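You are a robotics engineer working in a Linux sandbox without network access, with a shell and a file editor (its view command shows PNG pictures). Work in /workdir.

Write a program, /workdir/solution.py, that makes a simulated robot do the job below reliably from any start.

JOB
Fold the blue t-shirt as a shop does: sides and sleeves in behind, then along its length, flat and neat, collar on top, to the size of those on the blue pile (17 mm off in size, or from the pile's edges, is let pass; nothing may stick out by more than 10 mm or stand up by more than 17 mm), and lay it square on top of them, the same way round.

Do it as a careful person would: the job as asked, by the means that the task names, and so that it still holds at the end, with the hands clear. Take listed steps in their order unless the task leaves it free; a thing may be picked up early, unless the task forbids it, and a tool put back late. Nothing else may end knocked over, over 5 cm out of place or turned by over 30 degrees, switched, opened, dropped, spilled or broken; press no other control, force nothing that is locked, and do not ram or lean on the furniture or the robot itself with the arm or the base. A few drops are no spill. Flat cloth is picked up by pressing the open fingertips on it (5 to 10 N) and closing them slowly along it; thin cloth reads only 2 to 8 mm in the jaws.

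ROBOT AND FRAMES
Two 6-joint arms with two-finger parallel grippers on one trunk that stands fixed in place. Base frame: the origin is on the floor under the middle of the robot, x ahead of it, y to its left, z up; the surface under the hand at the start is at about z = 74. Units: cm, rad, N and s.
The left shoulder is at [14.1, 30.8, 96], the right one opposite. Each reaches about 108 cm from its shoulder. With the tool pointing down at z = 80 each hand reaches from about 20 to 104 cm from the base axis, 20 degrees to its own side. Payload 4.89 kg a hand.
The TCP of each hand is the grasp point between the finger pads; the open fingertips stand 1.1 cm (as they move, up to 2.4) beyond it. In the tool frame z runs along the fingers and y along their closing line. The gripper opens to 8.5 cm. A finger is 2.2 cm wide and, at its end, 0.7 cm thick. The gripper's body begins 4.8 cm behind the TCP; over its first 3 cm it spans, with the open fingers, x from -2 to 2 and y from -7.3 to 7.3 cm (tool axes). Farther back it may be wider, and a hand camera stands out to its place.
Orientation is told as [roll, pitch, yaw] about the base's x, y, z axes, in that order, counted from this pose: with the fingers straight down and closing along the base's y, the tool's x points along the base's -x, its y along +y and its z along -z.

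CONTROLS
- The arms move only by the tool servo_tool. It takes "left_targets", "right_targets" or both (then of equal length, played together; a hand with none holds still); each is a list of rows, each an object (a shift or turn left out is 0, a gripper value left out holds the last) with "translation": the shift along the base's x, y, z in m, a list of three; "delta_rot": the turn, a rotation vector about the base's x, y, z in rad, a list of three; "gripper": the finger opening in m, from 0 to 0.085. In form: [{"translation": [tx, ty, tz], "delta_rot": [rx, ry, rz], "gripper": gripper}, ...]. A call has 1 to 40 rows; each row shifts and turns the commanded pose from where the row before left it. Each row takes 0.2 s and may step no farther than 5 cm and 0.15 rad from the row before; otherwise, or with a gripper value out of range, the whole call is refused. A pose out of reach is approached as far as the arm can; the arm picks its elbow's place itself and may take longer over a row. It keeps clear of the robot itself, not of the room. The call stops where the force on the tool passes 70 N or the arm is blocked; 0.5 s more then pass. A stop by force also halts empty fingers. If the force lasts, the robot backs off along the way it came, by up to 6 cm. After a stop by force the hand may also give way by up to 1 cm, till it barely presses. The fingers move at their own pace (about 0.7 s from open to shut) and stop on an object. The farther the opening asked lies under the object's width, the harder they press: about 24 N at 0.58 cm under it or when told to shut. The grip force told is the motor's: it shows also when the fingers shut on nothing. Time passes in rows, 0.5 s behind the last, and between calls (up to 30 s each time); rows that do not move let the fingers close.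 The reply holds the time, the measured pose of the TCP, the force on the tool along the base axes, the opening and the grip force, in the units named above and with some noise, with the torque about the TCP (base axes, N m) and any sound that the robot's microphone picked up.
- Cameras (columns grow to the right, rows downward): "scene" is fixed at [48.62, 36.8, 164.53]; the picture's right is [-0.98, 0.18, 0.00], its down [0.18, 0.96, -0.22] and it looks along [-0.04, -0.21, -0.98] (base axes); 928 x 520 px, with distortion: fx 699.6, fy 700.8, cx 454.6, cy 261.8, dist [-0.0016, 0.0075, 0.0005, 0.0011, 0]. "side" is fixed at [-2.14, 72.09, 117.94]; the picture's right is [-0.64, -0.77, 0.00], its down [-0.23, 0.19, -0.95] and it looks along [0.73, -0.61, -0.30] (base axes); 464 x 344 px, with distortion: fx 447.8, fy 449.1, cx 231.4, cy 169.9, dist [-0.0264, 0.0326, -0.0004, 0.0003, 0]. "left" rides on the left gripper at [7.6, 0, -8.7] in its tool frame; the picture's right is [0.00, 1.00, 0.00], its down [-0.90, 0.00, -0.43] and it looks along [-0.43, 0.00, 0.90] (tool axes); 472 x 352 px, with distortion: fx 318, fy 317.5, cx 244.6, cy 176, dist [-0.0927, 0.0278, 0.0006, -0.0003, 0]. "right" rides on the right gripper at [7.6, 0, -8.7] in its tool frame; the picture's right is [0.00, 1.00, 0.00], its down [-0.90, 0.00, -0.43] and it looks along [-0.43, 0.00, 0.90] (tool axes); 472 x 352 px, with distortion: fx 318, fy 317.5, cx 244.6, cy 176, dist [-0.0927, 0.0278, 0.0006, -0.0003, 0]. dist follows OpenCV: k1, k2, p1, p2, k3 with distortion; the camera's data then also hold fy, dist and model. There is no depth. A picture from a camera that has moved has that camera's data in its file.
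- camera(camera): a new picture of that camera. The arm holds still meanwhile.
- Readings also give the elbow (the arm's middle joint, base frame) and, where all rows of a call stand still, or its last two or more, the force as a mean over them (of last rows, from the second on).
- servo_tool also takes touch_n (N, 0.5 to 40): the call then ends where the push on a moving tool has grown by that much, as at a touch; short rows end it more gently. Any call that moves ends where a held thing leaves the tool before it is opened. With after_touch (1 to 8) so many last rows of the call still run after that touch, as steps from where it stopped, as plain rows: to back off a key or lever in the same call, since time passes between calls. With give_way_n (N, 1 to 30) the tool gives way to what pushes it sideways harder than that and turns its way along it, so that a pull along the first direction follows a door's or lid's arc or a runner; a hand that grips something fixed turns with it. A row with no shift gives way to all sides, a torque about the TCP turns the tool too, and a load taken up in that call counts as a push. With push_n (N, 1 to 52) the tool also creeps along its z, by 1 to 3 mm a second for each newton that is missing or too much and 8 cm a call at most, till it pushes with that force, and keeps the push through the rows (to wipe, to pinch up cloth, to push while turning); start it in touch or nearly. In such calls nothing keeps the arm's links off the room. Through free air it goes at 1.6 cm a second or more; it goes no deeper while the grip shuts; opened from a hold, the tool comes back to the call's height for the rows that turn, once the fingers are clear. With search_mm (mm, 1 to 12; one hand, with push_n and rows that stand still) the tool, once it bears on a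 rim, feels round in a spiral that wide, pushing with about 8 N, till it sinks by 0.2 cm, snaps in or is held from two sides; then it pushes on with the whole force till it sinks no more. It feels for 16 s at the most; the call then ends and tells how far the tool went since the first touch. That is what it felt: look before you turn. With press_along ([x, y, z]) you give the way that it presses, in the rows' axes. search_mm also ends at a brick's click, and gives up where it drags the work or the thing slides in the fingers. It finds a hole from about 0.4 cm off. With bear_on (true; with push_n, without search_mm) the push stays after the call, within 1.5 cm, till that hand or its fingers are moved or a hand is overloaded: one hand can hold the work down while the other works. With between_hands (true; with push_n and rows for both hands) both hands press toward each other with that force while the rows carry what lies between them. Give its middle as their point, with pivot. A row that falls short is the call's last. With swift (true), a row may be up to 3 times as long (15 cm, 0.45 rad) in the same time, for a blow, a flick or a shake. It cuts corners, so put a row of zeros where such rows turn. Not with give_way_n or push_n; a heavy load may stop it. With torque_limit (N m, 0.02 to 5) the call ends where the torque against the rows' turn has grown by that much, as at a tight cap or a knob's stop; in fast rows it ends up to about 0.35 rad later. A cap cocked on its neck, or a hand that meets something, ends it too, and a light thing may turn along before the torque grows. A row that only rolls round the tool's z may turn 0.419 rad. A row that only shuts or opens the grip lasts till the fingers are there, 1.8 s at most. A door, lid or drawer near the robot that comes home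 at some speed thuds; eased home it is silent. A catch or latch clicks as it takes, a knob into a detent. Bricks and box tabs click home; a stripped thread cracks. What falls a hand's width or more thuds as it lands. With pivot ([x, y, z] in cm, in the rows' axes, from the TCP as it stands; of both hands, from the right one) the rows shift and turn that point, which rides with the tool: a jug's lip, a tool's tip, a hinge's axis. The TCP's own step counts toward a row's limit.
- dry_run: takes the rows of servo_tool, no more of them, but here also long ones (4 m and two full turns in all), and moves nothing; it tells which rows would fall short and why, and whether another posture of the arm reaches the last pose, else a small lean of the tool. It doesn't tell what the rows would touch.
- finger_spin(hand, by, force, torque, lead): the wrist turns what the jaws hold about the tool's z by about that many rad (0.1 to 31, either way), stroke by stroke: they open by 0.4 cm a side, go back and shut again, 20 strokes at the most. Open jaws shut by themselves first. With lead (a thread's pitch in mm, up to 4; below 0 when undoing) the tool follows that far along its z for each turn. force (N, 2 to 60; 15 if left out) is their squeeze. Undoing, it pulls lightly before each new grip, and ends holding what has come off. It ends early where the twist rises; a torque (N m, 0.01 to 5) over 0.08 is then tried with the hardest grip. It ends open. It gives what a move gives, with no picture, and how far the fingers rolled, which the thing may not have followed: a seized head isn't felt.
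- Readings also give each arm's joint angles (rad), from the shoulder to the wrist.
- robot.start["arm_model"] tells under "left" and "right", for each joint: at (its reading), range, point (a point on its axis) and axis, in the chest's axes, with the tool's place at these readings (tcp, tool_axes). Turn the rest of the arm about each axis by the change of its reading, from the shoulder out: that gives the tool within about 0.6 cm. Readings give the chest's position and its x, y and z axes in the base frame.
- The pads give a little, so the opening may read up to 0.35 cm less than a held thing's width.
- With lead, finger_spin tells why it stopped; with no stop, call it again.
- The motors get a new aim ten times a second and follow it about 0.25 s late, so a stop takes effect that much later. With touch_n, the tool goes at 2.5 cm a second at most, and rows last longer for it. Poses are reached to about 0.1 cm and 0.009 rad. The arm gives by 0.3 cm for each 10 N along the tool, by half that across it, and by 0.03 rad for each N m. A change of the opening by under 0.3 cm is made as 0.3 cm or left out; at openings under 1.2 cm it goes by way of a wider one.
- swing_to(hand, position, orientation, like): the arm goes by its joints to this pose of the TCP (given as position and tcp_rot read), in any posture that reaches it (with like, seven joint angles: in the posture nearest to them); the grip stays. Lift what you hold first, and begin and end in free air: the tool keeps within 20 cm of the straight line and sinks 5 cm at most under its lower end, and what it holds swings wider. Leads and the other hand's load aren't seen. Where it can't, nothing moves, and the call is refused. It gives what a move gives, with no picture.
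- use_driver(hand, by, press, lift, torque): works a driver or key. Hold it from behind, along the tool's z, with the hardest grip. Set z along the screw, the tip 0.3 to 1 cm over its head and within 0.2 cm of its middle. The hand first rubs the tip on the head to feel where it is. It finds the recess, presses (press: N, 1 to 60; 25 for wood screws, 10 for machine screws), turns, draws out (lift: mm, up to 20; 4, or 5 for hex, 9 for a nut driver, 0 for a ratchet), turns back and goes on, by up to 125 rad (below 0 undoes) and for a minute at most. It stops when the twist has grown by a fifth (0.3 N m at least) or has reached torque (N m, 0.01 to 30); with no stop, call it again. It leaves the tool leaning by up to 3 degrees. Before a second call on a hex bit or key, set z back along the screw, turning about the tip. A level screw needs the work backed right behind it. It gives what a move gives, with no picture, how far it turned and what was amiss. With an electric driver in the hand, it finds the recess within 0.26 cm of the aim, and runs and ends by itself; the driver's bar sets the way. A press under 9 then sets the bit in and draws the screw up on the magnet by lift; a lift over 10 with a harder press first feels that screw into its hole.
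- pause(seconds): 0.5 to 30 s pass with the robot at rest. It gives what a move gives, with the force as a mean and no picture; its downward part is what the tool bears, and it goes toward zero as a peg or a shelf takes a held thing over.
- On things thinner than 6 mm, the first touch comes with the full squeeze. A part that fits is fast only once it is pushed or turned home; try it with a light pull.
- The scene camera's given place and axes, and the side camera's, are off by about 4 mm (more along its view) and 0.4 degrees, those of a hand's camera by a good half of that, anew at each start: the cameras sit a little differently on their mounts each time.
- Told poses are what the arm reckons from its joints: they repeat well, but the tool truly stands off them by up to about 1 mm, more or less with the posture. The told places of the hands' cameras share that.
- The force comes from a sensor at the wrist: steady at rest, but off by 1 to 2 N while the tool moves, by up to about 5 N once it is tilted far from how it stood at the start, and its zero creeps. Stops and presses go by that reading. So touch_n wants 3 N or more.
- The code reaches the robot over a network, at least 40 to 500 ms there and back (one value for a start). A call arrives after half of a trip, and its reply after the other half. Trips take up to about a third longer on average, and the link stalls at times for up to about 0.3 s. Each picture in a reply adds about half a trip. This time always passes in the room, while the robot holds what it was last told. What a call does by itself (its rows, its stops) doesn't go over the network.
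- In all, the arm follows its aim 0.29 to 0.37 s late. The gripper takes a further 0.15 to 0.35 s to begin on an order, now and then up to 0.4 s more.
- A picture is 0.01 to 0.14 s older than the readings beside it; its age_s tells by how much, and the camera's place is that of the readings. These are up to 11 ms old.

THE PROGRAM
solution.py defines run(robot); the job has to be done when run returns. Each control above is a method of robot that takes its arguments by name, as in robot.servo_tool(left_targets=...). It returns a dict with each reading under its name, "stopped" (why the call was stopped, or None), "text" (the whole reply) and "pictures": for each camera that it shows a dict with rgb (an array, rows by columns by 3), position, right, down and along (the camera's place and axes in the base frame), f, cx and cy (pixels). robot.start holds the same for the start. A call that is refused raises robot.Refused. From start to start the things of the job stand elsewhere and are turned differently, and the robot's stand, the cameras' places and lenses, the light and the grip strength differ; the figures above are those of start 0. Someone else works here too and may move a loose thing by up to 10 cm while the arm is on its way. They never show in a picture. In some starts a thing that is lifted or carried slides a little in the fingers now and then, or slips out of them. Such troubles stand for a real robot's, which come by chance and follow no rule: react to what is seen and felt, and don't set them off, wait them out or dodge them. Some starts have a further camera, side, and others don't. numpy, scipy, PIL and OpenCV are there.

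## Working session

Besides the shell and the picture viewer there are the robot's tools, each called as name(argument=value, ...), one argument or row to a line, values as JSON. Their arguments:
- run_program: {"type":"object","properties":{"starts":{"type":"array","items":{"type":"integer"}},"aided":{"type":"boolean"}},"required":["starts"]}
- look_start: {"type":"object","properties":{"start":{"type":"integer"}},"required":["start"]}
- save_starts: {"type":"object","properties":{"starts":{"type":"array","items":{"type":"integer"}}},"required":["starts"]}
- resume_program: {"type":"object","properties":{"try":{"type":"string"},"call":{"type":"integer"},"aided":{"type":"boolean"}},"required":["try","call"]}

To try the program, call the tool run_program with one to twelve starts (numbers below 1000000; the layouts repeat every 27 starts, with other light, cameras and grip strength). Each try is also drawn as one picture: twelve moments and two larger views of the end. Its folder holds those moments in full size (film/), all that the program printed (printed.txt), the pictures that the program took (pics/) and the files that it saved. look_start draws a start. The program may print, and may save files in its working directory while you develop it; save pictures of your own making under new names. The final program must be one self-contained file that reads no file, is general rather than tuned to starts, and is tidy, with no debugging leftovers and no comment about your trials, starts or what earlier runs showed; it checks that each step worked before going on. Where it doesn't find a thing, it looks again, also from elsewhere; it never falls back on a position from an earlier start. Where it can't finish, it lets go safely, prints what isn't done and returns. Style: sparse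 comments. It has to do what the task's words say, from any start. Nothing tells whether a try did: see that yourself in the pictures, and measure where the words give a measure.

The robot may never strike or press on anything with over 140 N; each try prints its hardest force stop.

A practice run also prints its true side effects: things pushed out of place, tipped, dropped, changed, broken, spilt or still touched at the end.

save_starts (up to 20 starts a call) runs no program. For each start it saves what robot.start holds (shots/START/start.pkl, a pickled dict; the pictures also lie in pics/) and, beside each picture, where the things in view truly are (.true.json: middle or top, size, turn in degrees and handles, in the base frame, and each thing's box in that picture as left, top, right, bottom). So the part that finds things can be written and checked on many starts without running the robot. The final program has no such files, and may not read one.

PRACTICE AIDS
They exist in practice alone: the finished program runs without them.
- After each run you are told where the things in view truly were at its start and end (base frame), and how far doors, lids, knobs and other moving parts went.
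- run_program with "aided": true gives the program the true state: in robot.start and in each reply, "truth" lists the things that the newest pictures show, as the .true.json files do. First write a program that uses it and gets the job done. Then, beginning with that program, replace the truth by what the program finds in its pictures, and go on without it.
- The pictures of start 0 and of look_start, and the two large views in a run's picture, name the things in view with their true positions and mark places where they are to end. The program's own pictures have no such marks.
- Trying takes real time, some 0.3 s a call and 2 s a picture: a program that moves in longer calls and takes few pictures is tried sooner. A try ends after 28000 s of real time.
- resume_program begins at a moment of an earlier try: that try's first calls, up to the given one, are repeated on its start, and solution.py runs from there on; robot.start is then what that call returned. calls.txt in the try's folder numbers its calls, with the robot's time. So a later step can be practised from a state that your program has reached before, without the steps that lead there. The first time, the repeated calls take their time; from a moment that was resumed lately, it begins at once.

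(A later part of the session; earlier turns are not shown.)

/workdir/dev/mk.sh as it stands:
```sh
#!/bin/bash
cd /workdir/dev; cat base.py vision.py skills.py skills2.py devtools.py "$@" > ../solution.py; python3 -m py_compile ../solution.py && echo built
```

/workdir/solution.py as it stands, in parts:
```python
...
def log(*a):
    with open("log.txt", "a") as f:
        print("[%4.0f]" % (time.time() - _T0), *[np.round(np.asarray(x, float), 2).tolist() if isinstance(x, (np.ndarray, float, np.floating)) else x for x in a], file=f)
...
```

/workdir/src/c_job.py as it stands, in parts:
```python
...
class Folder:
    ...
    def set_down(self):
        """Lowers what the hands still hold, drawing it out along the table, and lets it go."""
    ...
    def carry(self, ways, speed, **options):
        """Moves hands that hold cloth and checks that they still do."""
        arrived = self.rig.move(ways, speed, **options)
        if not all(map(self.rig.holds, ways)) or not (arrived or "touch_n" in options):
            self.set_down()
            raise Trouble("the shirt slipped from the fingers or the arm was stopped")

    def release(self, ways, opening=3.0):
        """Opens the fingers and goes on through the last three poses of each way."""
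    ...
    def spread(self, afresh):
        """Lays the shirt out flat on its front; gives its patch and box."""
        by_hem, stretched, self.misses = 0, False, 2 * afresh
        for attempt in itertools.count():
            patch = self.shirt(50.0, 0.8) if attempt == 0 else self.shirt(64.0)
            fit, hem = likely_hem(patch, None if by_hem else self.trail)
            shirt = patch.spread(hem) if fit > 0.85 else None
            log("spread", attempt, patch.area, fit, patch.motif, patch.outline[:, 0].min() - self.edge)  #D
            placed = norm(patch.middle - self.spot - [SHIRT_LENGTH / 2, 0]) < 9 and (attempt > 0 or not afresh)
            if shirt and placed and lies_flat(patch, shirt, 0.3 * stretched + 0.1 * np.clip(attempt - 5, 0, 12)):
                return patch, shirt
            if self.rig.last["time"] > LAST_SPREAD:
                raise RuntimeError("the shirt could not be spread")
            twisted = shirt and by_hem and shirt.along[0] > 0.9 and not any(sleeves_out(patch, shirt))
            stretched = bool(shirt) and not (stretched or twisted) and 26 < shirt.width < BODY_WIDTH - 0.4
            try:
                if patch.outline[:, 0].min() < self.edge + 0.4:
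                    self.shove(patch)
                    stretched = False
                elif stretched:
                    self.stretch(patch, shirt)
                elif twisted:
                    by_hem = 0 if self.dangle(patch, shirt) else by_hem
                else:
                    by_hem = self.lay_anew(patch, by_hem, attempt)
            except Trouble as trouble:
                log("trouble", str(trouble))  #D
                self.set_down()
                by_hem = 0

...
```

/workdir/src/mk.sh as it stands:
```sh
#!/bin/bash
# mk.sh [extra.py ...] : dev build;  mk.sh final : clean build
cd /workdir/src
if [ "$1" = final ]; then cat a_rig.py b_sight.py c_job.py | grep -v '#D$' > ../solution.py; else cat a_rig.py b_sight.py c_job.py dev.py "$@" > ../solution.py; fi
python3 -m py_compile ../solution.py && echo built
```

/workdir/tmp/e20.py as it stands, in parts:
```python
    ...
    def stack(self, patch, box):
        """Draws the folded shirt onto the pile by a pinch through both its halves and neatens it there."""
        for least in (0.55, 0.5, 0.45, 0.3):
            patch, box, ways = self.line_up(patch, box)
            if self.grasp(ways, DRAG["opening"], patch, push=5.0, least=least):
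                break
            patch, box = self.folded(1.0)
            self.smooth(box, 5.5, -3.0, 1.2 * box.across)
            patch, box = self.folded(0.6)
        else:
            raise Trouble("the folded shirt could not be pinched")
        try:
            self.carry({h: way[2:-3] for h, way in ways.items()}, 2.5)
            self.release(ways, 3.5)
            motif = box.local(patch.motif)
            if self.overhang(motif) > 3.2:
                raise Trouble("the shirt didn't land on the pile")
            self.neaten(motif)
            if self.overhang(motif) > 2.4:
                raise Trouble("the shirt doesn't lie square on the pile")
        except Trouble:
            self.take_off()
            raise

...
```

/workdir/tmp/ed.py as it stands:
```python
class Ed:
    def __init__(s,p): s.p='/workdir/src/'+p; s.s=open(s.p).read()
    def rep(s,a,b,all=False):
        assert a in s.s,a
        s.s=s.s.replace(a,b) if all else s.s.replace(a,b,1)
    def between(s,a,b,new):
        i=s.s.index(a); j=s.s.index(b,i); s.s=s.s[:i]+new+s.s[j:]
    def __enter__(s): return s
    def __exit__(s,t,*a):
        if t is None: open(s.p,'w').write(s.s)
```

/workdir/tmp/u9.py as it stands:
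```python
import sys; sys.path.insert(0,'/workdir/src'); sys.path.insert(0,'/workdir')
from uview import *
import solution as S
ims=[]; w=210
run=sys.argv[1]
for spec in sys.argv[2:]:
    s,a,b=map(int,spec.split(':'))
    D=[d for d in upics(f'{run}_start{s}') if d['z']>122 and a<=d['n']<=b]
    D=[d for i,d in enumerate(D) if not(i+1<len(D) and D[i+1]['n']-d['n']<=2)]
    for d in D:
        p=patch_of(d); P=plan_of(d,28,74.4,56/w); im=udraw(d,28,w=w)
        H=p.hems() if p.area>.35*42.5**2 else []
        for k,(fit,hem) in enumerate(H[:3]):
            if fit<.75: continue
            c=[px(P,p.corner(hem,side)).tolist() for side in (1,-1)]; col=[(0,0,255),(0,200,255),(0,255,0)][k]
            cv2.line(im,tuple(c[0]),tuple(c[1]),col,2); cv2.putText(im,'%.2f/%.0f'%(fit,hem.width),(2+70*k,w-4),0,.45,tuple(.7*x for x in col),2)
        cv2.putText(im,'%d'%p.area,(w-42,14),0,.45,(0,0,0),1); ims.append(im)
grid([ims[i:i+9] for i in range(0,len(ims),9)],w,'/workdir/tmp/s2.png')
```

run_program(
  starts=[0,1,3,6,11,15,20,23],
  aided=true,
)

```text
start 0: the program crashed; ended at 186 s after 72 calls; force stops 0; side effects: kids tee is still touched; picture: runs/029_start0/film.png
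truly, at the start (base frame, cm): blue t-shirt middle [62.8, 36.5, 76.6], its own corners (two of the hem, then the upper outer ends) [[64.7, 36.4, 74.1], [59.7, 40.8, 74.1], [56.5, 43.6, 74.5], [71.4, 31.5, 74.1]], the middle of its top edge [59.2, 47.4, 74.1], 24% lying open; folded blue t-shirt middle [51.5, 77.9, 79.2], turned -85.0 degrees; folded blue t-shirt middle [52.2, 77.7, 77.1], turned -84.0 degrees; folded blue t-shirt middle [52.7, 78.1, 75.0], turned -86.0 degrees
truly, at the end (base frame, cm): blue t-shirt middle [60.7, 0.8, 74.6], its own corners (two of the hem, then the upper outer ends) [[77.1, -16.0, 74.2], [55.5, -18.8, 74.7], [36.0, -2.0, 75.1], [79.2, 19.0, 74.7]], the middle of its top edge [53.9, 17.5, 74.8], 83% lying open
Traceback (most recent call last):
  File "solution.py", line 1419, in run
    patch, shirt = f.spread(False)
                   ~~~~~~~~^^^^^^^
  File "solution.py", line 1024, in spread
    by_hem = self.lay_anew(patch, by_hem, attempt)
  File "solution.py", line 956, in lay_anew
    return 0 if self.lay_by(patch, ways) else by_hem
                ~~~~~~~~~~~^^^^^^^^^^^^^
  File "solution.py", line 931, in lay_by
    if not self.grasp(ways, 4.0, patch):
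           ~~~~~~~~~~^^^^^^^^^^^^^^^^^^
  File "solution.py", line 795, in grasp
    self.rig.servo(rows)
    ~~~~~~~~~~~~~~^^^^^^
  File "solution.py", line 1327, in _logged
    if time.time() - _T0 > CAP: raise TimeUp()
                                ^^^^^^^^^^^^^^
<run_path>.TimeUp

start 1: the program crashed; ended at 194 s after 74 calls; force stops 0; side effects: none; picture: runs/029_start1/film.png
truly, at the start (base frame, cm): blue t-shirt middle [69.2, 39.2, 76.6], its own corners (two of the hem, then the upper outer ends) [[71.1, 39.4, 74.1], [65.6, 43.2, 74.1], [62.1, 45.5, 74.5], [78.3, 35.4, 74.1]], the middle of its top edge [64.3, 49.7, 74.1], 24% lying open; folded blue t-shirt middle [73.0, 68.3, 79.2], turned -91.0 degrees; folded blue t-shirt middle [73.6, 67.6, 77.1], turned -89.0 degrees; folded blue t-shirt middle [73.9, 68.0, 75.0], turned -92.0 degrees
truly, at the end (base frame, cm): blue t-shirt middle [69.5, 1.0, 74.6], its own corners (two of the hem, then the upper outer ends) [[47.3, -13.0, 74.2], [46.5, 14.5, 74.5], [83.0, 11.7, 76.9], [79.7, -13.2, 74.1]], the middle of its top edge [88.2, 2.3, 74.2], 85% lying open
Traceback (most recent call last):
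  File "solution.py", line 1419, in run
    patch, shirt = f.spread(False)
                   ~~~~~~~~^^^^^^^
  File "solution.py", line 1024, in spread
    by_hem = self.lay_anew(patch, by_hem, attempt)
  File "solution.py", line 948, in lay_anew
    return in_a_row + 1 if self.lay_by(patch, ways, True) else by_hem
                           ~~~~~~~~~~~^^^^^^^^^^^^^^^^^^^
  File "solution.py", line 936, in lay_by
    self.hang_and_lay(-1 if by_hem and lands_on_front(patch, ways) else 1, by_hem)
    ~~~~~~~~~~~~~~~~~^^^^^^^^^^^^^^^^^^^^^^^^^^^^^^^^^^^^^^^^^^^^^^^^^^^^^^^^^^^^^
  File "solution.py", line 915, in hang_and_lay
    self.release({h: [key[h] for key in keys] for h in HANDS})
    ~~~~~~~~~~~~^^^^^^^^^^^^^^^^^^^^^^^^^^^^^^^^^^^^^^^^^^^^^^
  File "solution.py", line 827, in release
    self.rig.move({h: [self.rig.pose(h)] * 3 + way[-3:] for h, way in ways.items()}, speed=1.5, grip=opening)
    ~~~~~~~~~~~~~^^^^^^^^^^^^^^^^^^^^^^^^^^^^^^^^^^^^^^^^^^^^^^^^^^^^^^^^^^^^^^^^^^^^^^^^^^^^^^^^^^^^^^^^^^^^
  File "solution.py", line 256, in move
    return self.follow(self.steps(ways, speed), **options)
           ~~~~~~~~~~~^^^^^^^^^^^^^^^^^^^^^^^^^^^^^^^^^^^^
  File "solution.py", line 249, in follow
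    self.servo({hand: r[i:i + 40] for hand, r in rows.items()}, **options)
    ~~~~~~~~~~^^^^^^^^^^^^^^^^^^^^^^^^^^^^^^^^^^^^^^^^^^^^^^^^^^^^^^^^^^^^
  File "solution.py", line 1327, in _logged
    if time.time() - _T0 > CAP: raise TimeUp()
                                ^^^^^^^^^^^^^^
<run_path>.TimeUp

start 3: the program crashed; ended at 182 s after 78 calls; force stops 0; side effects: kids tee is still touched; picture: runs/029_start3/film.png
truly, at the start (base frame, cm): blue t-shirt middle [54.9, 31.4, 76.6], its own corners (two of the hem, then the upper outer ends) [[56.8, 31.0, 74.1], [52.6, 36.2, 74.1], [49.9, 39.5, 74.5], [62.5, 25.1, 74.1]], the middle of its top edge [53.3, 42.8, 74.1], 24% lying open; folded blue t-shirt middle [57.2, 65.9, 79.2], turned -116.0 degrees; folded blue t-shirt middle [57.0, 65.5, 77.1], turned -114.0 degrees; folded blue t-shirt middle [57.7, 65.9, 75.0], turned -117.0 degrees
truly, at the end (base frame, cm): blue t-shirt middle [49.8, -2.3, 98.1], its own corners (two of the hem, then the upper outer ends) [[46.4, 20.2, 85.9], [49.8, 17.9, 116.5], [49.4, -14.4, 112.5], [53.5, -9.4, 74.3]], the middle of its top edge [50.0, -21.2, 95.8], 16% lying open
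Traceback (most recent call last):
  File "solution.py", line 1419, in run
    patch, shirt = f.spread(False)
                   ~~~~~~~~^^^^^^^
  File "solution.py", line 1024, in spread
    by_hem = self.lay_anew(patch, by_hem, attempt)
  File "solution.py", line 948, in lay_anew
    return in_a_row + 1 if self.lay_by(patch, ways, True) else by_hem
                           ~~~~~~~~~~~^^^^^^^^^^^^^^^^^^^
  File "solution.py", line 936, in lay_by
    self.hang_and_lay(-1 if by_hem and lands_on_front(patch, ways) else 1, by_hem)
    ~~~~~~~~~~~~~~~~~^^^^^^^^^^^^^^^^^^^^^^^^^^^^^^^^^^^^^^^^^^^^^^^^^^^^^^^^^^^^^
  File "solution.py", line 904, in hang_and_lay
    follow({h: rig.reaching(h, p + 14 * UP, R) for h, (p, R) in held.items()}, both(x, top, norm(line)), speed=4.8)
    ~~~~~~^^^^^^^^^^^^^^^^^^^^^^^^^^^^^^^^^^^^^^^^^^^^^^^^^^^^^^^^^^^^^^^^^^^^^^^^^^^^^^^^^^^^^^^^^^^^^^^^^^^^^^^^^
  File "solution.py", line 901, in follow
    self.carry({h: [key[h] for key in keys] for h in HANDS}, speed, **options)
    ~~~~~~~~~~^^^^^^^^^^^^^^^^^^^^^^^^^^^^^^^^^^^^^^^^^^^^^^^^^^^^^^^^^^^^^^^^
  File "solution.py", line 820, in carry
    arrived = self.rig.move(ways, speed, **options)
  File "solution.py", line 256, in move
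    return self.follow(self.steps(ways, speed), **options)
           ~~~~~~~~~~~^^^^^^^^^^^^^^^^^^^^^^^^^^^^^^^^^^^^
  File "solution.py", line 249, in follow
    self.servo({hand: r[i:i + 40] for hand, r in rows.items()}, **options)
    ~~~~~~~~~~^^^^^^^^^^^^^^^^^^^^^^^^^^^^^^^^^^^^^^^^^^^^^^^^^^^^^^^^^^^^
  File "solution.py", line 1327, in _logged
    if time.time() - _T0 > CAP: raise TimeUp()
                                ^^^^^^^^^^^^^^
<run_path>.TimeUp

start 6: the program crashed; ended at 197 s after 78 calls; force stops 0; side effects: kids tee is still touched; picture: runs/029_start6/film.png
truly, at the start (base frame, cm): blue t-shirt middle [62.9, -6.8, 76.6], its own corners (two of the hem, then the upper outer ends) [[64.5, -7.8, 74.1], [62.3, -1.5, 74.1], [60.8, 2.5, 74.5], [68.0, -15.3, 74.1]], the middle of its top edge [65.1, 4.5, 74.1], 24% lying open; folded blue t-shirt middle [59.5, 34.8, 79.2], turned -108.0 degrees; folded blue t-shirt middle [59.5, 33.8, 77.1], turned -107.0 degrees; folded blue t-shirt middle [60.2, 34.4, 75.0], turned -110.0 degrees
truly, at the end (base frame, cm): blue t-shirt middle [50.0, -7.8, 97.0], its own corners (two of the hem, then the upper outer ends) [[50.5, 13.2, 115.1], [51.5, 14.0, 84.9], [50.8, -9.5, 74.3], [50.3, -26.1, 115.4]], the middle of its top edge [50.4, -21.6, 90.7], 14% lying open; folded blue t-shirt middle [59.5, 34.8, 79.2], turned -108.0 degrees
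spread from 71.5 to 179.7
Traceback (most recent call last):
  File "solution.py", line 1421, in run
    by(patch, side_corners(patch, shirt))
    ~~^^^^^^^^^^^^^^^^^^^^^^^^^^^^^^^^^^^
  File "solution.py", line 1407, in by
    try: f.lay_by(patch, f.pinches([(tip + 0.7 * patch.inward(tip), patch.inward(tip)) for tip in tips]))
         ~~~~~~~~^^^^^^^^^^^^^^^^^^^^^^^^^^^^^^^^^^^^^^^^^^^^^^^^^^^^^^^^^^^^^^^^^^^^^^^^^^^^^^^^^^^^^^^^
  File "solution.py", line 936, in lay_by
    self.hang_and_lay(-1 if by_hem and lands_on_front(patch, ways) else 1, by_hem)
    ~~~~~~~~~~~~~~~~~^^^^^^^^^^^^^^^^^^^^^^^^^^^^^^^^^^^^^^^^^^^^^^^^^^^^^^^^^^^^^
  File "solution.py", line 906, in hang_and_lay
    follow(apart, speed=0.35, touch_n=3.5)
    ~~~~~~^^^^^^^^^^^^^^^^^^^^^^^^^^^^^^^^
  File "solution.py", line 901, in follow
    self.carry({h: [key[h] for key in keys] for h in HANDS}, speed, **options)
    ~~~~~~~~~~^^^^^^^^^^^^^^^^^^^^^^^^^^^^^^^^^^^^^^^^^^^^^^^^^^^^^^^^^^^^^^^^
  File "solution.py", line 820, in carry
    arrived = self.rig.move(ways, speed, **options)
  File "solution.py", line 256, in move
    return self.follow(self.steps(ways, speed), **options)
           ~~~~~~~~~~~^^^^^^^^^^^^^^^^^^^^^^^^^^^^^^^^^^^^
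  File "solution.py", line 249, in follow
    self.servo({hand: r[i:i + 40] for hand, r in rows.items()}, **options)
    ~~~~~~~~~~^^^^^^^^^^^^^^^^^^^^^^^^^^^^^^^^^^^^^^^^^^^^^^^^^^^^^^^^^^^^
  File "solution.py", line 1327, in _logged
    if time.time() - _T0 > CAP: raise TimeUp()
                                ^^^^^^^^^^^^^^
<run_path>.TimeUp

start 11: the program crashed; ended at 185 s after 69 calls; force stops 0; side effects: kids tee is still touched; picture: runs/029_start11/film.png
truly, at the start (base frame, cm): blue t-shirt middle [53.5, 35.7, 76.6], its own corners (two of the hem, then the upper outer ends) [[54.9, 34.4, 74.1], [54.1, 41.1, 74.1], [53.5, 45.2, 74.5], [56.6, 26.3, 74.1]], the middle of its top edge [58.1, 46.3, 74.1], 24% lying open; folded blue t-shirt middle [52.2, 73.4, 79.2], turned -105.0 degrees; folded blue t-shirt middle [52.2, 72.2, 77.1], turned -104.0 degrees; folded blue t-shirt middle [52.9, 72.8, 75.0], turned -106.0 degrees
truly, at the end (base frame, cm): blue t-shirt middle [50.9, 2.4, 98.2], its own corners (two of the hem, then the upper outer ends) [[49.9, -17.7, 88.0], [50.3, -15.5, 114.5], [47.3, 12.1, 109.6], [54.3, 3.9, 74.1]], the middle of its top edge [50.3, 16.2, 91.9], 17% lying open
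Traceback (most recent call last):
  File "solution.py", line 1419, in run
    patch, shirt = f.spread(False)
                   ~~~~~~~~^^^^^^^
  File "solution.py", line 1024, in spread
    by_hem = self.lay_anew(patch, by_hem, attempt)
  File "solution.py", line 956, in lay_anew
    return 0 if self.lay_by(patch, ways) else by_hem
                ~~~~~~~~~~~^^^^^^^^^^^^^
  File "solution.py", line 936, in lay_by
    self.hang_and_lay(-1 if by_hem and lands_on_front(patch, ways) else 1, by_hem)
    ~~~~~~~~~~~~~~~~~^^^^^^^^^^^^^^^^^^^^^^^^^^^^^^^^^^^^^^^^^^^^^^^^^^^^^^^^^^^^^
  File "solution.py", line 906, in hang_and_lay
    follow(apart, speed=0.35, touch_n=3.5)
    ~~~~~~^^^^^^^^^^^^^^^^^^^^^^^^^^^^^^^^
  File "solution.py", line 901, in follow
    self.carry({h: [key[h] for key in keys] for h in HANDS}, speed, **options)
    ~~~~~~~~~~^^^^^^^^^^^^^^^^^^^^^^^^^^^^^^^^^^^^^^^^^^^^^^^^^^^^^^^^^^^^^^^^
  File "solution.py", line 820, in carry
    arrived = self.rig.move(ways, speed, **options)
  File "solution.py", line 256, in move
    return self.follow(self.steps(ways, speed), **options)
           ~~~~~~~~~~~^^^^^^^^^^^^^^^^^^^^^^^^^^^^^^^^^^^^
  File "solution.py", line 249, in follow
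    self.servo({hand: r[i:i + 40] for hand, r in rows.items()}, **options)
    ~~~~~~~~~~^^^^^^^^^^^^^^^^^^^^^^^^^^^^^^^^^^^^^^^^^^^^^^^^^^^^^^^^^^^^
  File "solution.py", line 1327, in _logged
    if time.time() - _T0 > CAP: raise TimeUp()
                                ^^^^^^^^^^^^^^
<run_path>.TimeUp

start 15: the program crashed; ended at 207 s after 79 calls; force stops 0; side effects: kids tee is still touched; picture: runs/029_start15/film.png
truly, at the start (base frame, cm): blue t-shirt middle [49.5, -19.5, 76.6], its own corners (two of the hem, then the upper outer ends) [[51.4, -19.5, 74.1], [46.1, -15.4, 74.1], [42.7, -12.8, 74.5], [58.3, -23.9, 74.1]], the middle of its top edge [45.2, -8.8, 74.1], 24% lying open; folded blue t-shirt middle [42.2, 21.7, 79.2], turned -96.0 degrees; folded blue t-shirt middle [42.4, 20.6, 77.1], turned -95.0 degrees; folded blue t-shirt middle [43.0, 21.0, 75.0], turned -97.0 degrees
truly, at the end (base frame, cm): blue t-shirt middle [50.0, -18.1, 94.4], its own corners (two of the hem, then the upper outer ends) [[50.3, -0.4, 114.7], [51.5, 7.2, 85.2], [51.0, -23.6, 74.1], [50.3, -34.5, 114.4]], the middle of its top edge [50.2, -35.5, 89.1], 15% lying open; folded blue t-shirt middle [42.2, 21.7, 79.2], turned -96.0 degrees
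spread from 77.0 to 192.2
Traceback (most recent call last):
  File "solution.py", line 1421, in run
    by(patch, side_corners(patch, shirt))
    ~~^^^^^^^^^^^^^^^^^^^^^^^^^^^^^^^^^^^
  File "solution.py", line 1407, in by
    try: f.lay_by(patch, f.pinches([(tip + 0.7 * patch.inward(tip), patch.inward(tip)) for tip in tips]))
         ~~~~~~~~^^^^^^^^^^^^^^^^^^^^^^^^^^^^^^^^^^^^^^^^^^^^^^^^^^^^^^^^^^^^^^^^^^^^^^^^^^^^^^^^^^^^^^^^
  File "solution.py", line 936, in lay_by
    self.hang_and_lay(-1 if by_hem and lands_on_front(patch, ways) else 1, by_hem)
    ~~~~~~~~~~~~~~~~~^^^^^^^^^^^^^^^^^^^^^^^^^^^^^^^^^^^^^^^^^^^^^^^^^^^^^^^^^^^^^
  File "solution.py", line 904, in hang_and_lay
    follow({h: rig.reaching(h, p + 14 * UP, R) for h, (p, R) in held.items()}, both(x, top, norm(line)), speed=4.8)
    ~~~~~~^^^^^^^^^^^^^^^^^^^^^^^^^^^^^^^^^^^^^^^^^^^^^^^^^^^^^^^^^^^^^^^^^^^^^^^^^^^^^^^^^^^^^^^^^^^^^^^^^^^^^^^^^
  File "solution.py", line 901, in follow
    self.carry({h: [key[h] for key in keys] for h in HANDS}, speed, **options)
    ~~~~~~~~~~^^^^^^^^^^^^^^^^^^^^^^^^^^^^^^^^^^^^^^^^^^^^^^^^^^^^^^^^^^^^^^^^
  File "solution.py", line 820, in carry
    arrived = self.rig.move(ways, speed, **options)
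  File "solution.py", line 256, in move
    return self.follow(self.steps(ways, speed), **options)
           ~~~~~~~~~~~^^^^^^^^^^^^^^^^^^^^^^^^^^^^^^^^^^^^
  File "solution.py", line 249, in follow
    self.servo({hand: r[i:i + 40] for hand, r in rows.items()}, **options)
    ~~~~~~~~~~^^^^^^^^^^^^^^^^^^^^^^^^^^^^^^^^^^^^^^^^^^^^^^^^^^^^^^^^^^^^
  File "solution.py", line 1327, in _logged
    if time.time() - _T0 > CAP: raise TimeUp()
                                ^^^^^^^^^^^^^^
<run_path>.TimeUp

start 20: the program crashed; ended at 198 s after 76 calls; force stops 0; side effects: kids tee is still touched; picture: runs/029_start20/film.png
truly, at the start (base frame, cm): blue t-shirt middle [64.2, 33.9, 76.6], its own corners (two of the hem, then the upper outer ends) [[66.0, 33.3, 74.1], [62.5, 39.0, 74.1], [60.3, 42.6, 74.5], [71.0, 26.7, 74.1]], the middle of its top edge [64.0, 45.4, 74.1], 24% lying open; folded blue t-shirt middle [49.4, 80.9, 79.2], turned -94.0 degrees; folded blue t-shirt middle [49.8, 80.0, 77.1], turned -92.0 degrees; folded blue t-shirt middle [50.3, 80.4, 75.0], turned -95.0 degrees
truly, at the end (base frame, cm): blue t-shirt middle [68.1, 1.2, 74.8], its own corners (two of the hem, then the upper outer ends) [[81.7, -17.9, 74.4], [58.3, -17.5, 74.2], [47.1, 4.9, 74.1], [84.4, 16.1, 75.0]], the middle of its top edge [61.3, 14.4, 74.2], 77% lying open
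Traceback (most recent call last):
  File "solution.py", line 1419, in run
    patch, shirt = f.spread(False)
                   ~~~~~~~~^^^^^^^
  File "solution.py", line 1024, in spread
    by_hem = self.lay_anew(patch, by_hem, attempt)
  File "solution.py", line 956, in lay_anew
    return 0 if self.lay_by(patch, ways) else by_hem
                ~~~~~~~~~~~^^^^^^^^^^^^^
  File "solution.py", line 936, in lay_by
    self.hang_and_lay(-1 if by_hem and lands_on_front(patch, ways) else 1, by_hem)
    ~~~~~~~~~~~~~~~~~^^^^^^^^^^^^^^^^^^^^^^^^^^^^^^^^^^^^^^^^^^^^^^^^^^^^^^^^^^^^^
  File "solution.py", line 917, in hang_and_lay
    rig.servo({h: [nudge(0, gripper=0.035), nudge(0), nudge(0)] for h in HANDS})
    ~~~~~~~~~^^^^^^^^^^^^^^^^^^^^^^^^^^^^^^^^^^^^^^^^^^^^^^^^^^^^^^^^^^^^^^^^^^^
  File "solution.py", line 1327, in _logged
    if time.time() - _T0 > CAP: raise TimeUp()
                                ^^^^^^^^^^^^^^
<run_path>.TimeUp

start 23: the program crashed; ended at 223 s after 81 calls; force stops 0; side effects: none; picture: runs/029_start23/film.png
truly, at the start (base frame, cm): blue t-shirt middle [66.1, 26.0, 76.6], its own corners (two of the hem, then the upper outer ends) [[67.7, 24.8, 74.1], [66.0, 31.3, 74.1], [64.9, 35.4, 74.5], [70.4, 17.0, 74.1]], the middle of its top edge [69.3, 37.0, 74.1], 24% lying open; folded blue t-shirt middle [63.5, 55.6, 79.2], turned -61.0 degrees; folded blue t-shirt middle [64.1, 54.7, 77.1], turned -60.0 degrees; folded blue t-shirt middle [64.3, 55.5, 75.0], turned -62.0 degrees
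truly, at the end (base frame, cm): blue t-shirt middle [65.8, 1.7, 74.7], its own corners (two of the hem, then the upper outer ends) [[45.8, -15.9, 74.7], [44.9, 14.1, 74.2], [69.3, 23.9, 74.1], [77.2, -14.5, 75.3]], the middle of its top edge [83.3, 5.5, 74.2], 79% lying open; folded blue t-shirt middle [64.1, 54.7, 77.1], turned -60.0 degrees; folded blue t-shirt middle [63.5, 55.6, 79.2], turned -61.0 degrees; folded blue t-shirt middle [64.3, 55.5, 75.0], turned -62.0 degrees
Traceback (most recent call last):
  File "solution.py", line 1419, in run
    patch, shirt = f.spread(False)
                   ~~~~~~~~^^^^^^^
  File "solution.py", line 1020, in spread
    self.stretch(patch, shirt)
    ~~~~~~~~~~~~^^^^^^^^^^^^^^
  File "solution.py", line 993, in stretch
    moves = ways and self.press(ways, OPEN, patch, 6.0)
                     ~~~~~~~~~~^^^^^^^^^^^^^^^^^^^^^^^^
  File "solution.py", line 777, in press
    rig.travel({**others, **{h: (way[0][0] + 6 * UP, way[0][1]) for h, way in ways.items()}}, grip=opening)
    ~~~~~~~~~~^^^^^^^^^^^^^^^^^^^^^^^^^^^^^^^^^^^^^^^^^^^^^^^^^^^^^^^^^^^^^^^^^^^^^^^^^^^^^^^^^^^^^^^^^^^^^
  File "solution.py", line 299, in travel
    if self.follow(best[1], grip=grip):
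       ~~~~~~~~~~~^^^^^^^^^^^^^^^^^^^^
  File "solution.py", line 249, in follow
    self.servo({hand: r[i:i + 40] for hand, r in rows.items()}, **options)
    ~~~~~~~~~~^^^^^^^^^^^^^^^^^^^^^^^^^^^^^^^^^^^^^^^^^^^^^^^^^^^^^^^^^^^^
  File "solution.py", line 1327, in _logged
    if time.time() - _T0 > CAP: raise TimeUp()
                                ^^^^^^^^^^^^^^
<run_path>.TimeUp
```

```bash
cd /workdir; cp dev/final_029.py solution.py; python3 tmp/u9.py 029 0:12:99 1:12:99 3:12:99 6:12:99 11:12:99 15:12:99 20:12:99 23:12:99; for s in 0 1 3 6 11 15 20 23; do echo "== $s"; grep -a "MODE\|\] hem\|\] corners\|\] spread\|trouble\|dangle\|stretch\|SPREAD\|\] span" runs/029_start$s/log.txt | cut -c8-90 | tr '\n' '|' | cut -c1-1300; echo; done
```

```text
== 0
MODE 1|span 40.46 1 False|spread 0 958.0 0.75 [63.73, -6.48] 19.49|corners [[52.89, -9.72], [48.49, 10.88]]|span 20.82 1 False|spread 1 960.84 0.83 None 12.85|hem 0.83 33.61 [0.03, -1.0] 0 True|span 30.3 -1 True|spread 2 1122.0 0.78 None 9.45|corners [[69.45, 12.8], [78.25, -6.4]]|span 21.02 1 False|spread 3 1064.2 0.81 None 9.65|hem 0.81 33.02 [-0.03, 1.0] 0 False|span 30.32 1 True|spread 4 1224.8 0.83 None 6.65|corners [[35.45, -3.2], [49.05, 15.2]]|

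== 1
MODE 1|span 37.68 1 False|spread 0 1048.64 0.82 None 16.58|hem 0.82 32.02 [0.35, 0.94] 0 True|span 30.34 -1 True|spread 1 1283.72 0.83 None 5.65|hem 0.83 24.47 [0.54, 0.84] 0 True|span 23.52 -1 True|spread 2 1227.04 0.96 None 6.05|stretch 29.52 29.41 2.1 True|spread 3 1240.72 0.9 None 6.69|hem 0.8 32.4 [0.11, -0.99] 0 True|span 30.49 -1 True|spread 4 1159.16 0.92 None 5.85|stretch 29.73 27.83 2.88 True|spread 5 1196.52 0.91 None 7.64|hem 0.91 29.46 [0.06, 1.0] 0 True|span 27.93 -1 True|

== 3
MODE 2|span 26.87 1 False|spread 0 794.04 0.79 None 23.52|corners [[47.52, -2.19], [68.52, -18.59]]|span 28.92 1 False|spread 1 867.08 0.79 None 15.65|corners [[39.65, 3.6], [75.85, -15.6]]|span 43.23 1 False|spread 2 906.68 0.74 None 22.05|corners [[46.05, -3.0], [57.45, 15.4]]|span 21.61 1 False|spread 3 991.76 0.87 None 11.45|hem 0.87 23.85 [0.92, 0.39] 0 True|span 30.2 -1 True|spread 4 1413.04 0.93 [63.24, 0.59] 10.85|stretch 30.93 31.8 1.34 True|spread 5 1427.6 0.91 [62.97, 0.93] 10.63|hem 0.81 33.52 [0.08, 1.0] 0 False|

== 6
MODE 0|span 28.57 1 False|span 30.35 1 False|spread 0 1288.84 0.94 [67.08, 2.58] 10.5|stretch 30.29 30.59 1.66 True|spread 1 1342.08 0.94 [67.39, 2.78] 10.69|hem 0.94 29.64 [-0.26, 0.96] 0 False|corners [[60.69, -27.26], [44.29, -0.66]]|span 36.97 1 False|spread 2 1160.48 0.91 None 14.05|stretch 29.37 29.61 2.11 True|spread 3 1192.48 0.92 None 14.48|hem 0.92 29.97 [-0.11, 0.99] 0 True|span 28.61 -1 True|spread 4 1351.44 0.96 None 5.45|SPREAD|

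== 11
MODE 1|span 41.33 1 False|spread 0 907.56 0.84 [69.54, -8.29] 20.58|hem 0.84 30.31 [0.29, -0.96] 0 False|span 30.41 1 True|spread 1 1146.68 0.85 None 8.85|corners [[56.65, -14.4], [42.85, 3.6]]|span 22.12 1 False|spread 2 1242.56 0.82 [73.88, -9.17] 11.45|hem 0.82 31.85 [-0.06, -1.0] 0 False|span 30.37 1 True|spread 3 1236.48 0.94 None 15.25|stretch 30.45 30.22 1.69 True|spread 4 1247.12 0.95 None 15.62|hem 0.95 30.28 [-0.26, 0.96] 0 False|corners [[59.82, -22.51], [49.62, -1.51]]|

== 15
MODE 0|span 28.68 1 False|span 30.87 1 False|spread 0 1180.2 0.91 [69.39, -8.71] 22.72|stretch 29.86 29.26 2.17 True|spread 1 1207.28 0.92 [70.43, -8.53] 23.45|hem 0.92 29.01 [-0.26, 0.97] 0 False|corners [[65.05, -38.53], [47.45, -13.53]]|span 39.92 1 False|spread 2 1266.36 0.92 None 21.37|stretch 30.38 30.58 1.61 True|spread 3 1286.32 0.92 None 22.13|hem 0.92 30.02 [-0.12, 0.99] 0 True|span 29.35 -1 True|spread 4 1420.52 0.96 None 15.39|SPREAD|

== 20
MODE 2|span 22.53 1 False|spread 0 661.72 0.74 None 26.18|corners [[64.58, -15.29], [67.98, 11.31]]|span 38.54 1 False|spread 1 951.48 0.8 [77.96, 4.9] 19.25|hem 0.8 30.53 [0.81, 0.58] 0 False|span 30.37 1 True|spread 2 1301.04 0.91 None 14.05|stretch 30.12 31.09 1.74 True|spread 3 1313.2 0.96 None 14.92|hem 0.96 29.89 [-0.27, 0.96] 0 False|corners [[58.52, -24.51], [48.92, 9.49]]|span 35.72 1 False|spread 4 1224.4 0.95 [69.18, 7.68] 15.05|stretch 28.76 29.48 2.42 True|spread 5 1236.72 0.92 [68.11, 7.16] 14.61|hem 0.92 27.29 [-0.08, 1.0] 0 False|corners [[58.01, -20.88], [48.61, 8.92]]|span 37.1 1 False|

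== 23
MODE 0|span 27.4 1 False|span 27.98 1 False|spread 0 1327.72 0.95 [71.04, 10.0] 8.4|stretch 30.79 31.19 1.41 True|spread 1 1358.6 0.92 [71.17, 9.92] 8.4|hem 0.92 30.05 [-0.21, 0.98] 0 False|corners [[62.4, -19.89], [47.6, 8.71]]|span 35.68 1 False|spread 2 1334.52 0.95 None 12.05|stretch 30.83 30.85 1.39 True|spread 3 1347.2 0.94 None 12.01|hem 0.94 30.36 [-0.19, 0.98] 0 True|span 28.55 -1 True|spread 4 1368.16 0.97 None -1.58|spread 5 1176.52 0.94 None 6.25|
```

View /workdir/tmp/s2.png

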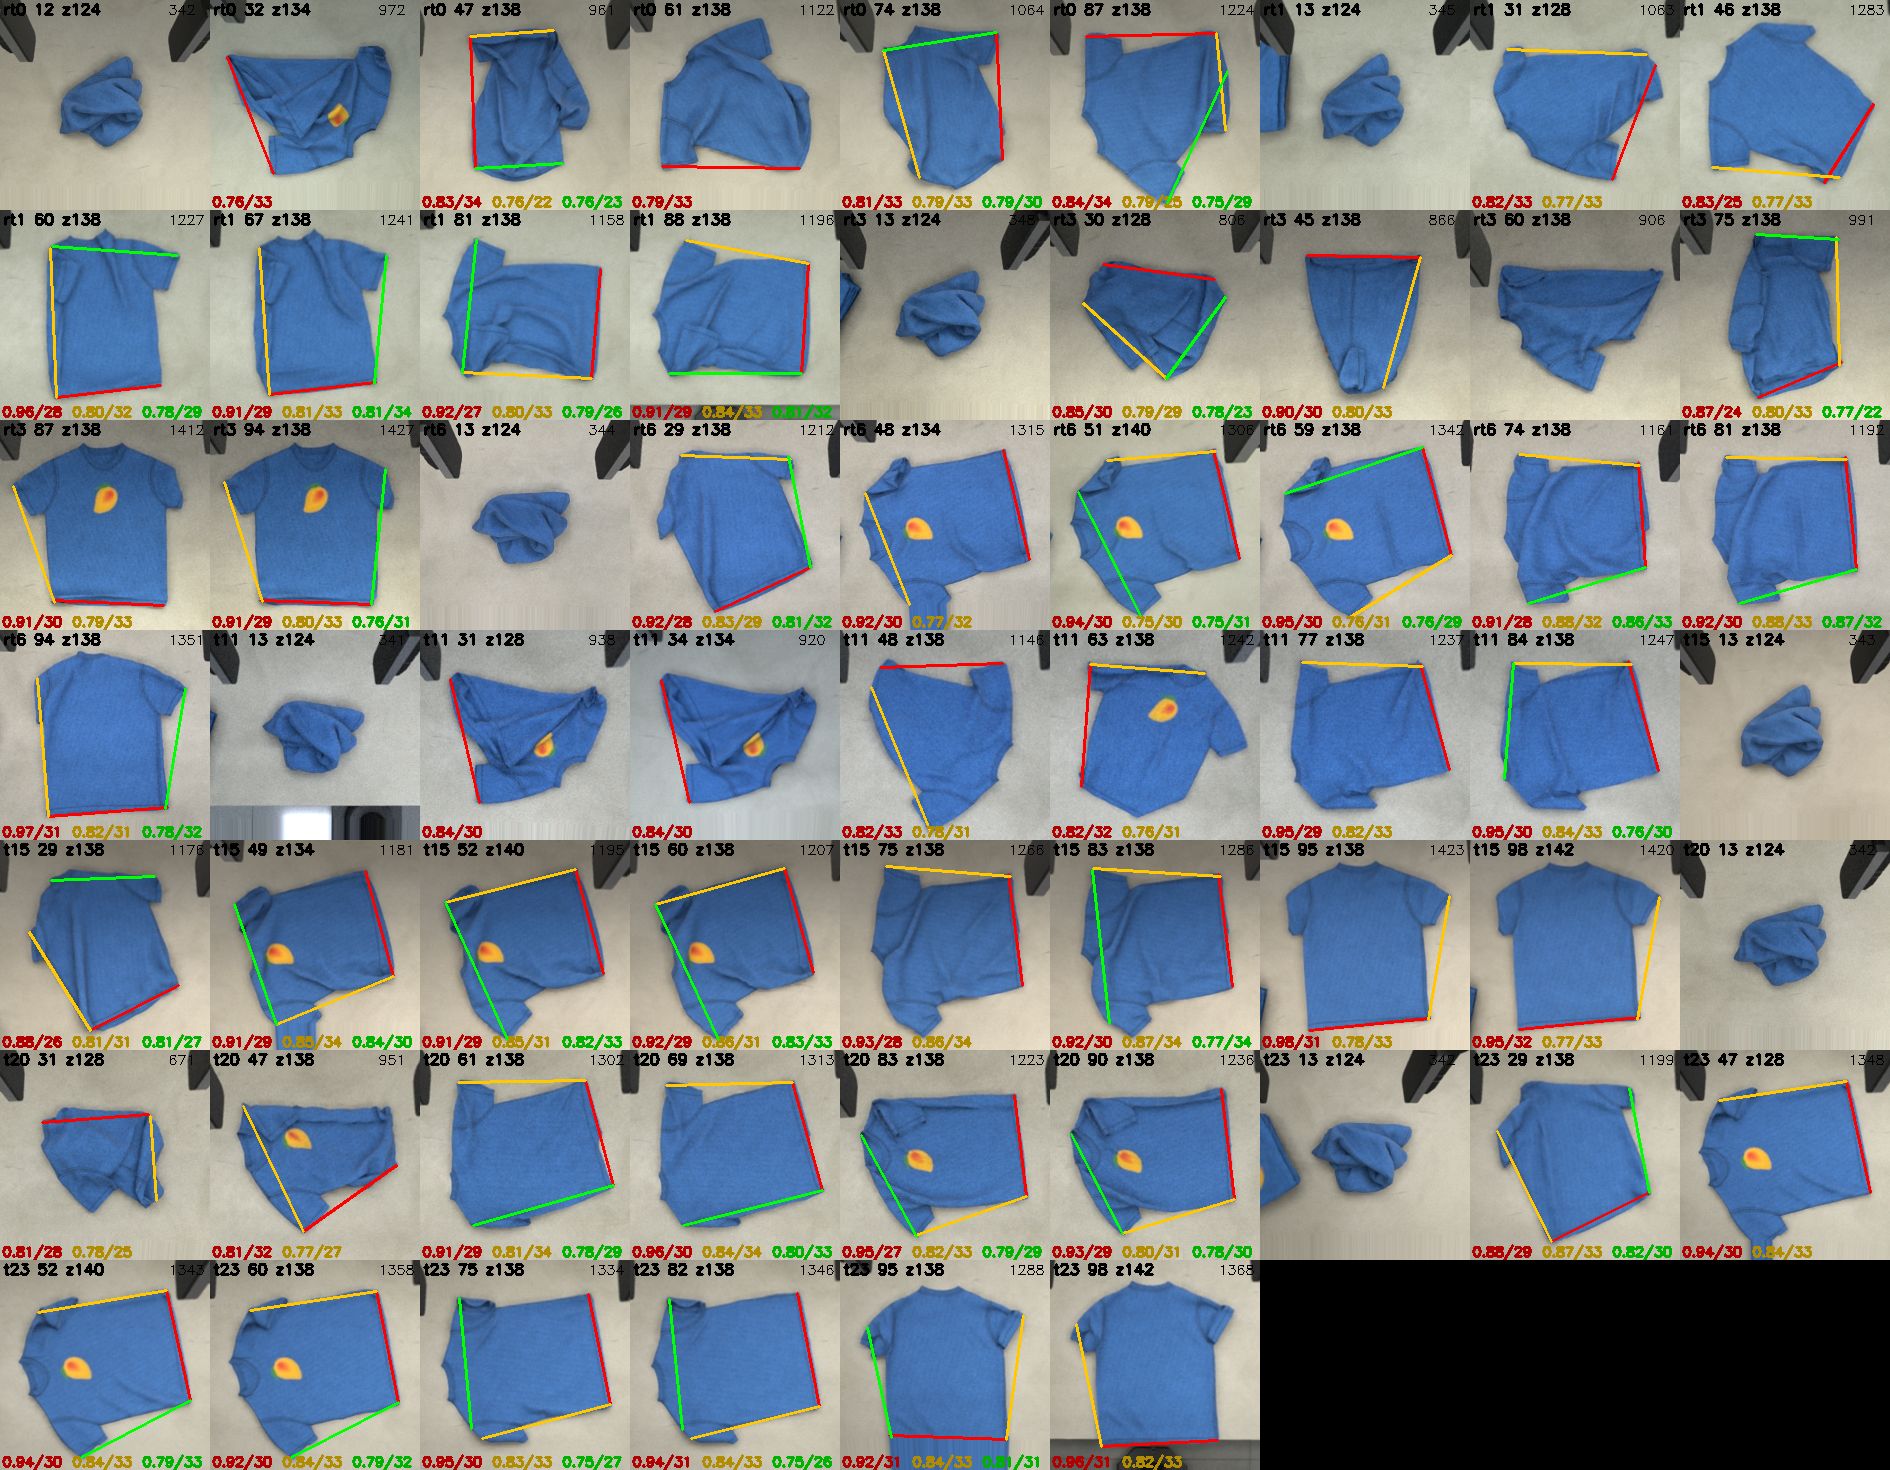

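```bash
cd /workdir; cat > tmp/e30.py <<'E'
import sys; sys.path.insert(0,'/workdir/tmp')
from ed import Ed
with Ed('c_job.py') as e:
    e.rep("for attempt in itertools.count():","for attempt in range(120):")
    e.rep('''                raise RuntimeError("the shirt could not be spread")
            twisted''','''                break
            twisted''')
    e.rep('''                self.set_down()
                by_hem = 0
''','''                self.set_down()
                by_hem = 0
        raise RuntimeError("the shirt could not be spread")
''')
E
python3 tmp/e30.py; src/mk.sh final; cp solution.py dev/final_030.py; echo "long lines:"; awk 'length>120' solution.py; echo "leftovers:"; grep -n "[^.]log(\|#D\|DEV_\|traceback\|open(\|pickle\|truth\|TimeUp\|CAP\b" solution.py; echo "comments:"; grep -n "#" solution.py; python3 -m pyflakes solution.py 2>&1 | head; sed -n '/    def lay_anew/,/    def dangle/p;/    def spread(self, afresh/,/# Folding/p' solution.py
(python3 src/mock.py 0 2 9 2>&1 | grep -a "t=\|Not done\|anew\|Error" | cut -c1-48 & python3 src/mock.py 15 20 26 2>&1 | grep -a "t=\|Not done\|anew\|Error" | cut -c1-48; wait); cmp solution.py dev/final_030.py && wc -l solution.py
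```

```text
built
long lines:
leftovers:
comments:
521:# Drawing the folded shirt onto the pile widens it, turns it and shifts its upper half; these make up for that.
636:    # Looking
762:    # Handling
866:    # Spreading
1016:    # Folding
1099:    # Stacking
python3.13: No module named pyflakes
    def lay_anew(self, patch, by_hem, attempt):
        """Lays the shirt by its hem, by a side to turn it over, or by two corners; gives the lays in a row by a hem."""
        fit, hem = likely_hem(patch, self.trail)
        in_a_row = by_hem if hem and self.trail is not None and hem.along @ self.trail >= 0.9 else 0
        vary = attempt > 6 and attempt % 5 == 3
        if fit > 0.8 and in_a_row < 3:
            ways = self.pinches([(patch.corner(hem, side) - 1.9 * side * hem.across, hem.along) for side in (1, -1)])
            if ways is None or fit < 0.845 or lands_on_front(patch, ways) or vary and attempt > 15:
                return in_a_row + 1 if self.lay_by(patch, ways, True) else by_hem
            tips = side_corners(patch, hem)
        elif vary and self.trail is not None:
            tips = pointed_corners(patch, self.trail)
        else:
            tips = loose_corners(patch, self.trail)
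        ways = self.pinches([(tip + 0.7 * patch.inward(tip), patch.inward(tip)) for tip in tips])
        return 0 if self.lay_by(patch, ways) else by_hem

    def dangle(self, patch, shirt):
    def spread(self, afresh):
        """Lays the shirt out flat on its front; gives its patch and box."""
        by_hem, stretched, self.misses = 0, False, 2 * afresh
        for attempt in range(120):
            patch = self.shirt(50.0, 0.8) if attempt == 0 else self.shirt(64.0)
            fit, hem = likely_hem(patch, None if by_hem else self.trail)
            shirt = patch.spread(hem) if fit > 0.85 else None
            placed = norm(patch.middle - self.spot - [SHIRT_LENGTH / 2, 0]) < 9 and (attempt > 0 or not afresh)
            if shirt and placed and lies_flat(patch, shirt, 0.3 * stretched + 0.1 * np.clip(attempt - 5, 0, 12)):
                return patch, shirt
            if self.rig.last["time"] > LAST_SPREAD:
                break
            twisted = shirt and by_hem and shirt.along[0] > 0.9 and not any(sleeves_out(patch, shirt))
            stretched = bool(shirt) and not (stretched or twisted) and 26 < shirt.width < BODY_WIDTH - 0.4
            try:
                if patch.outline[:, 0].min() < self.edge + 0.4:
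                    self.shove(patch)
                    stretched = False
                elif stretched:
                    self.stretch(patch, shirt)
                elif twisted:
                    by_hem = 0 if self.dangle(patch, shirt) else by_hem
                else:
                    by_hem = self.lay_anew(patch, by_hem, attempt)
            except Trouble as trouble:
                self.set_down()
                by_hem = 0
        raise RuntimeError("the shirt could not be spread")

    # Folding
0 t=332 calls 178 cpu 7 clear 2.5 slides 2 ('', 
2 t=341 calls 189 cpu 9 clear 1.0 slides 2 ('', 
9 t=332 calls 178 cpu 8 clear 2.7 slides 2 ('', 
15 t=334 calls 180 cpu 7 clear 4.6 slides 2 ('',
20 t=332 calls 178 cpu 9 clear 2.5 slides 2 ('',
26 t=331 calls 178 cpu 8 clear 2.2 slides 2 ('',
1282 solution.py
```

```bash
cd /workdir; python3 - <<'E'
import sys; sys.path.insert(0,'/workdir/tmp')
from ed import Ed
with Ed('c_job.py') as e:
    e.rep('''            except Trouble as trouble:
                log("trouble", str(trouble))  #D
''','''            except Trouble:
''')
E
src/mk.sh final; diff dev/final_030.py solution.py; python3 - <<'E'
import ast,re,collections,builtins
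src=open('/workdir/solution.py').read(); t=ast.parse(src)
words=collections.Counter(re.findall(r'\w+',src))
names=[n.name for n in ast.walk(t) if isinstance(n,(ast.FunctionDef,ast.ClassDef))]+[x.id for n in t.body if isinstance(n,ast.Assign) for y in n.targets for x in ast.walk(y) if isinstance(x,ast.Name)]+[(a.asname or a.name) for n in t.body if isinstance(n,(ast.Import,ast.ImportFrom)) for a in n.names]
print('unused',[n for n in names if words[n]<2])
known=set(names)|set(dir(builtins))|{x.id for x in ast.walk(t) if isinstance(x,ast.Name) and isinstance(x.ctx,ast.Store)}|{x.arg for x in ast.walk(t) if isinstance(x,ast.arg)}|{x.name for x in ast.walk(t) if isinstance(x,ast.ExceptHandler)}
print('undefined',{x.id for x in ast.walk(t) if isinstance(x,ast.Name)}-known)
E
python3 src/mock.py 5 2>&1 | cut -c1-48; awk 'length>120' solution.py
```

```text
built
1011c1011
<             except Trouble as trouble:
---
>             except Trouble:
unused []
undefined set()
5 t=334 calls 181 cpu 10 clear 2.6 slides 2 ('',
```

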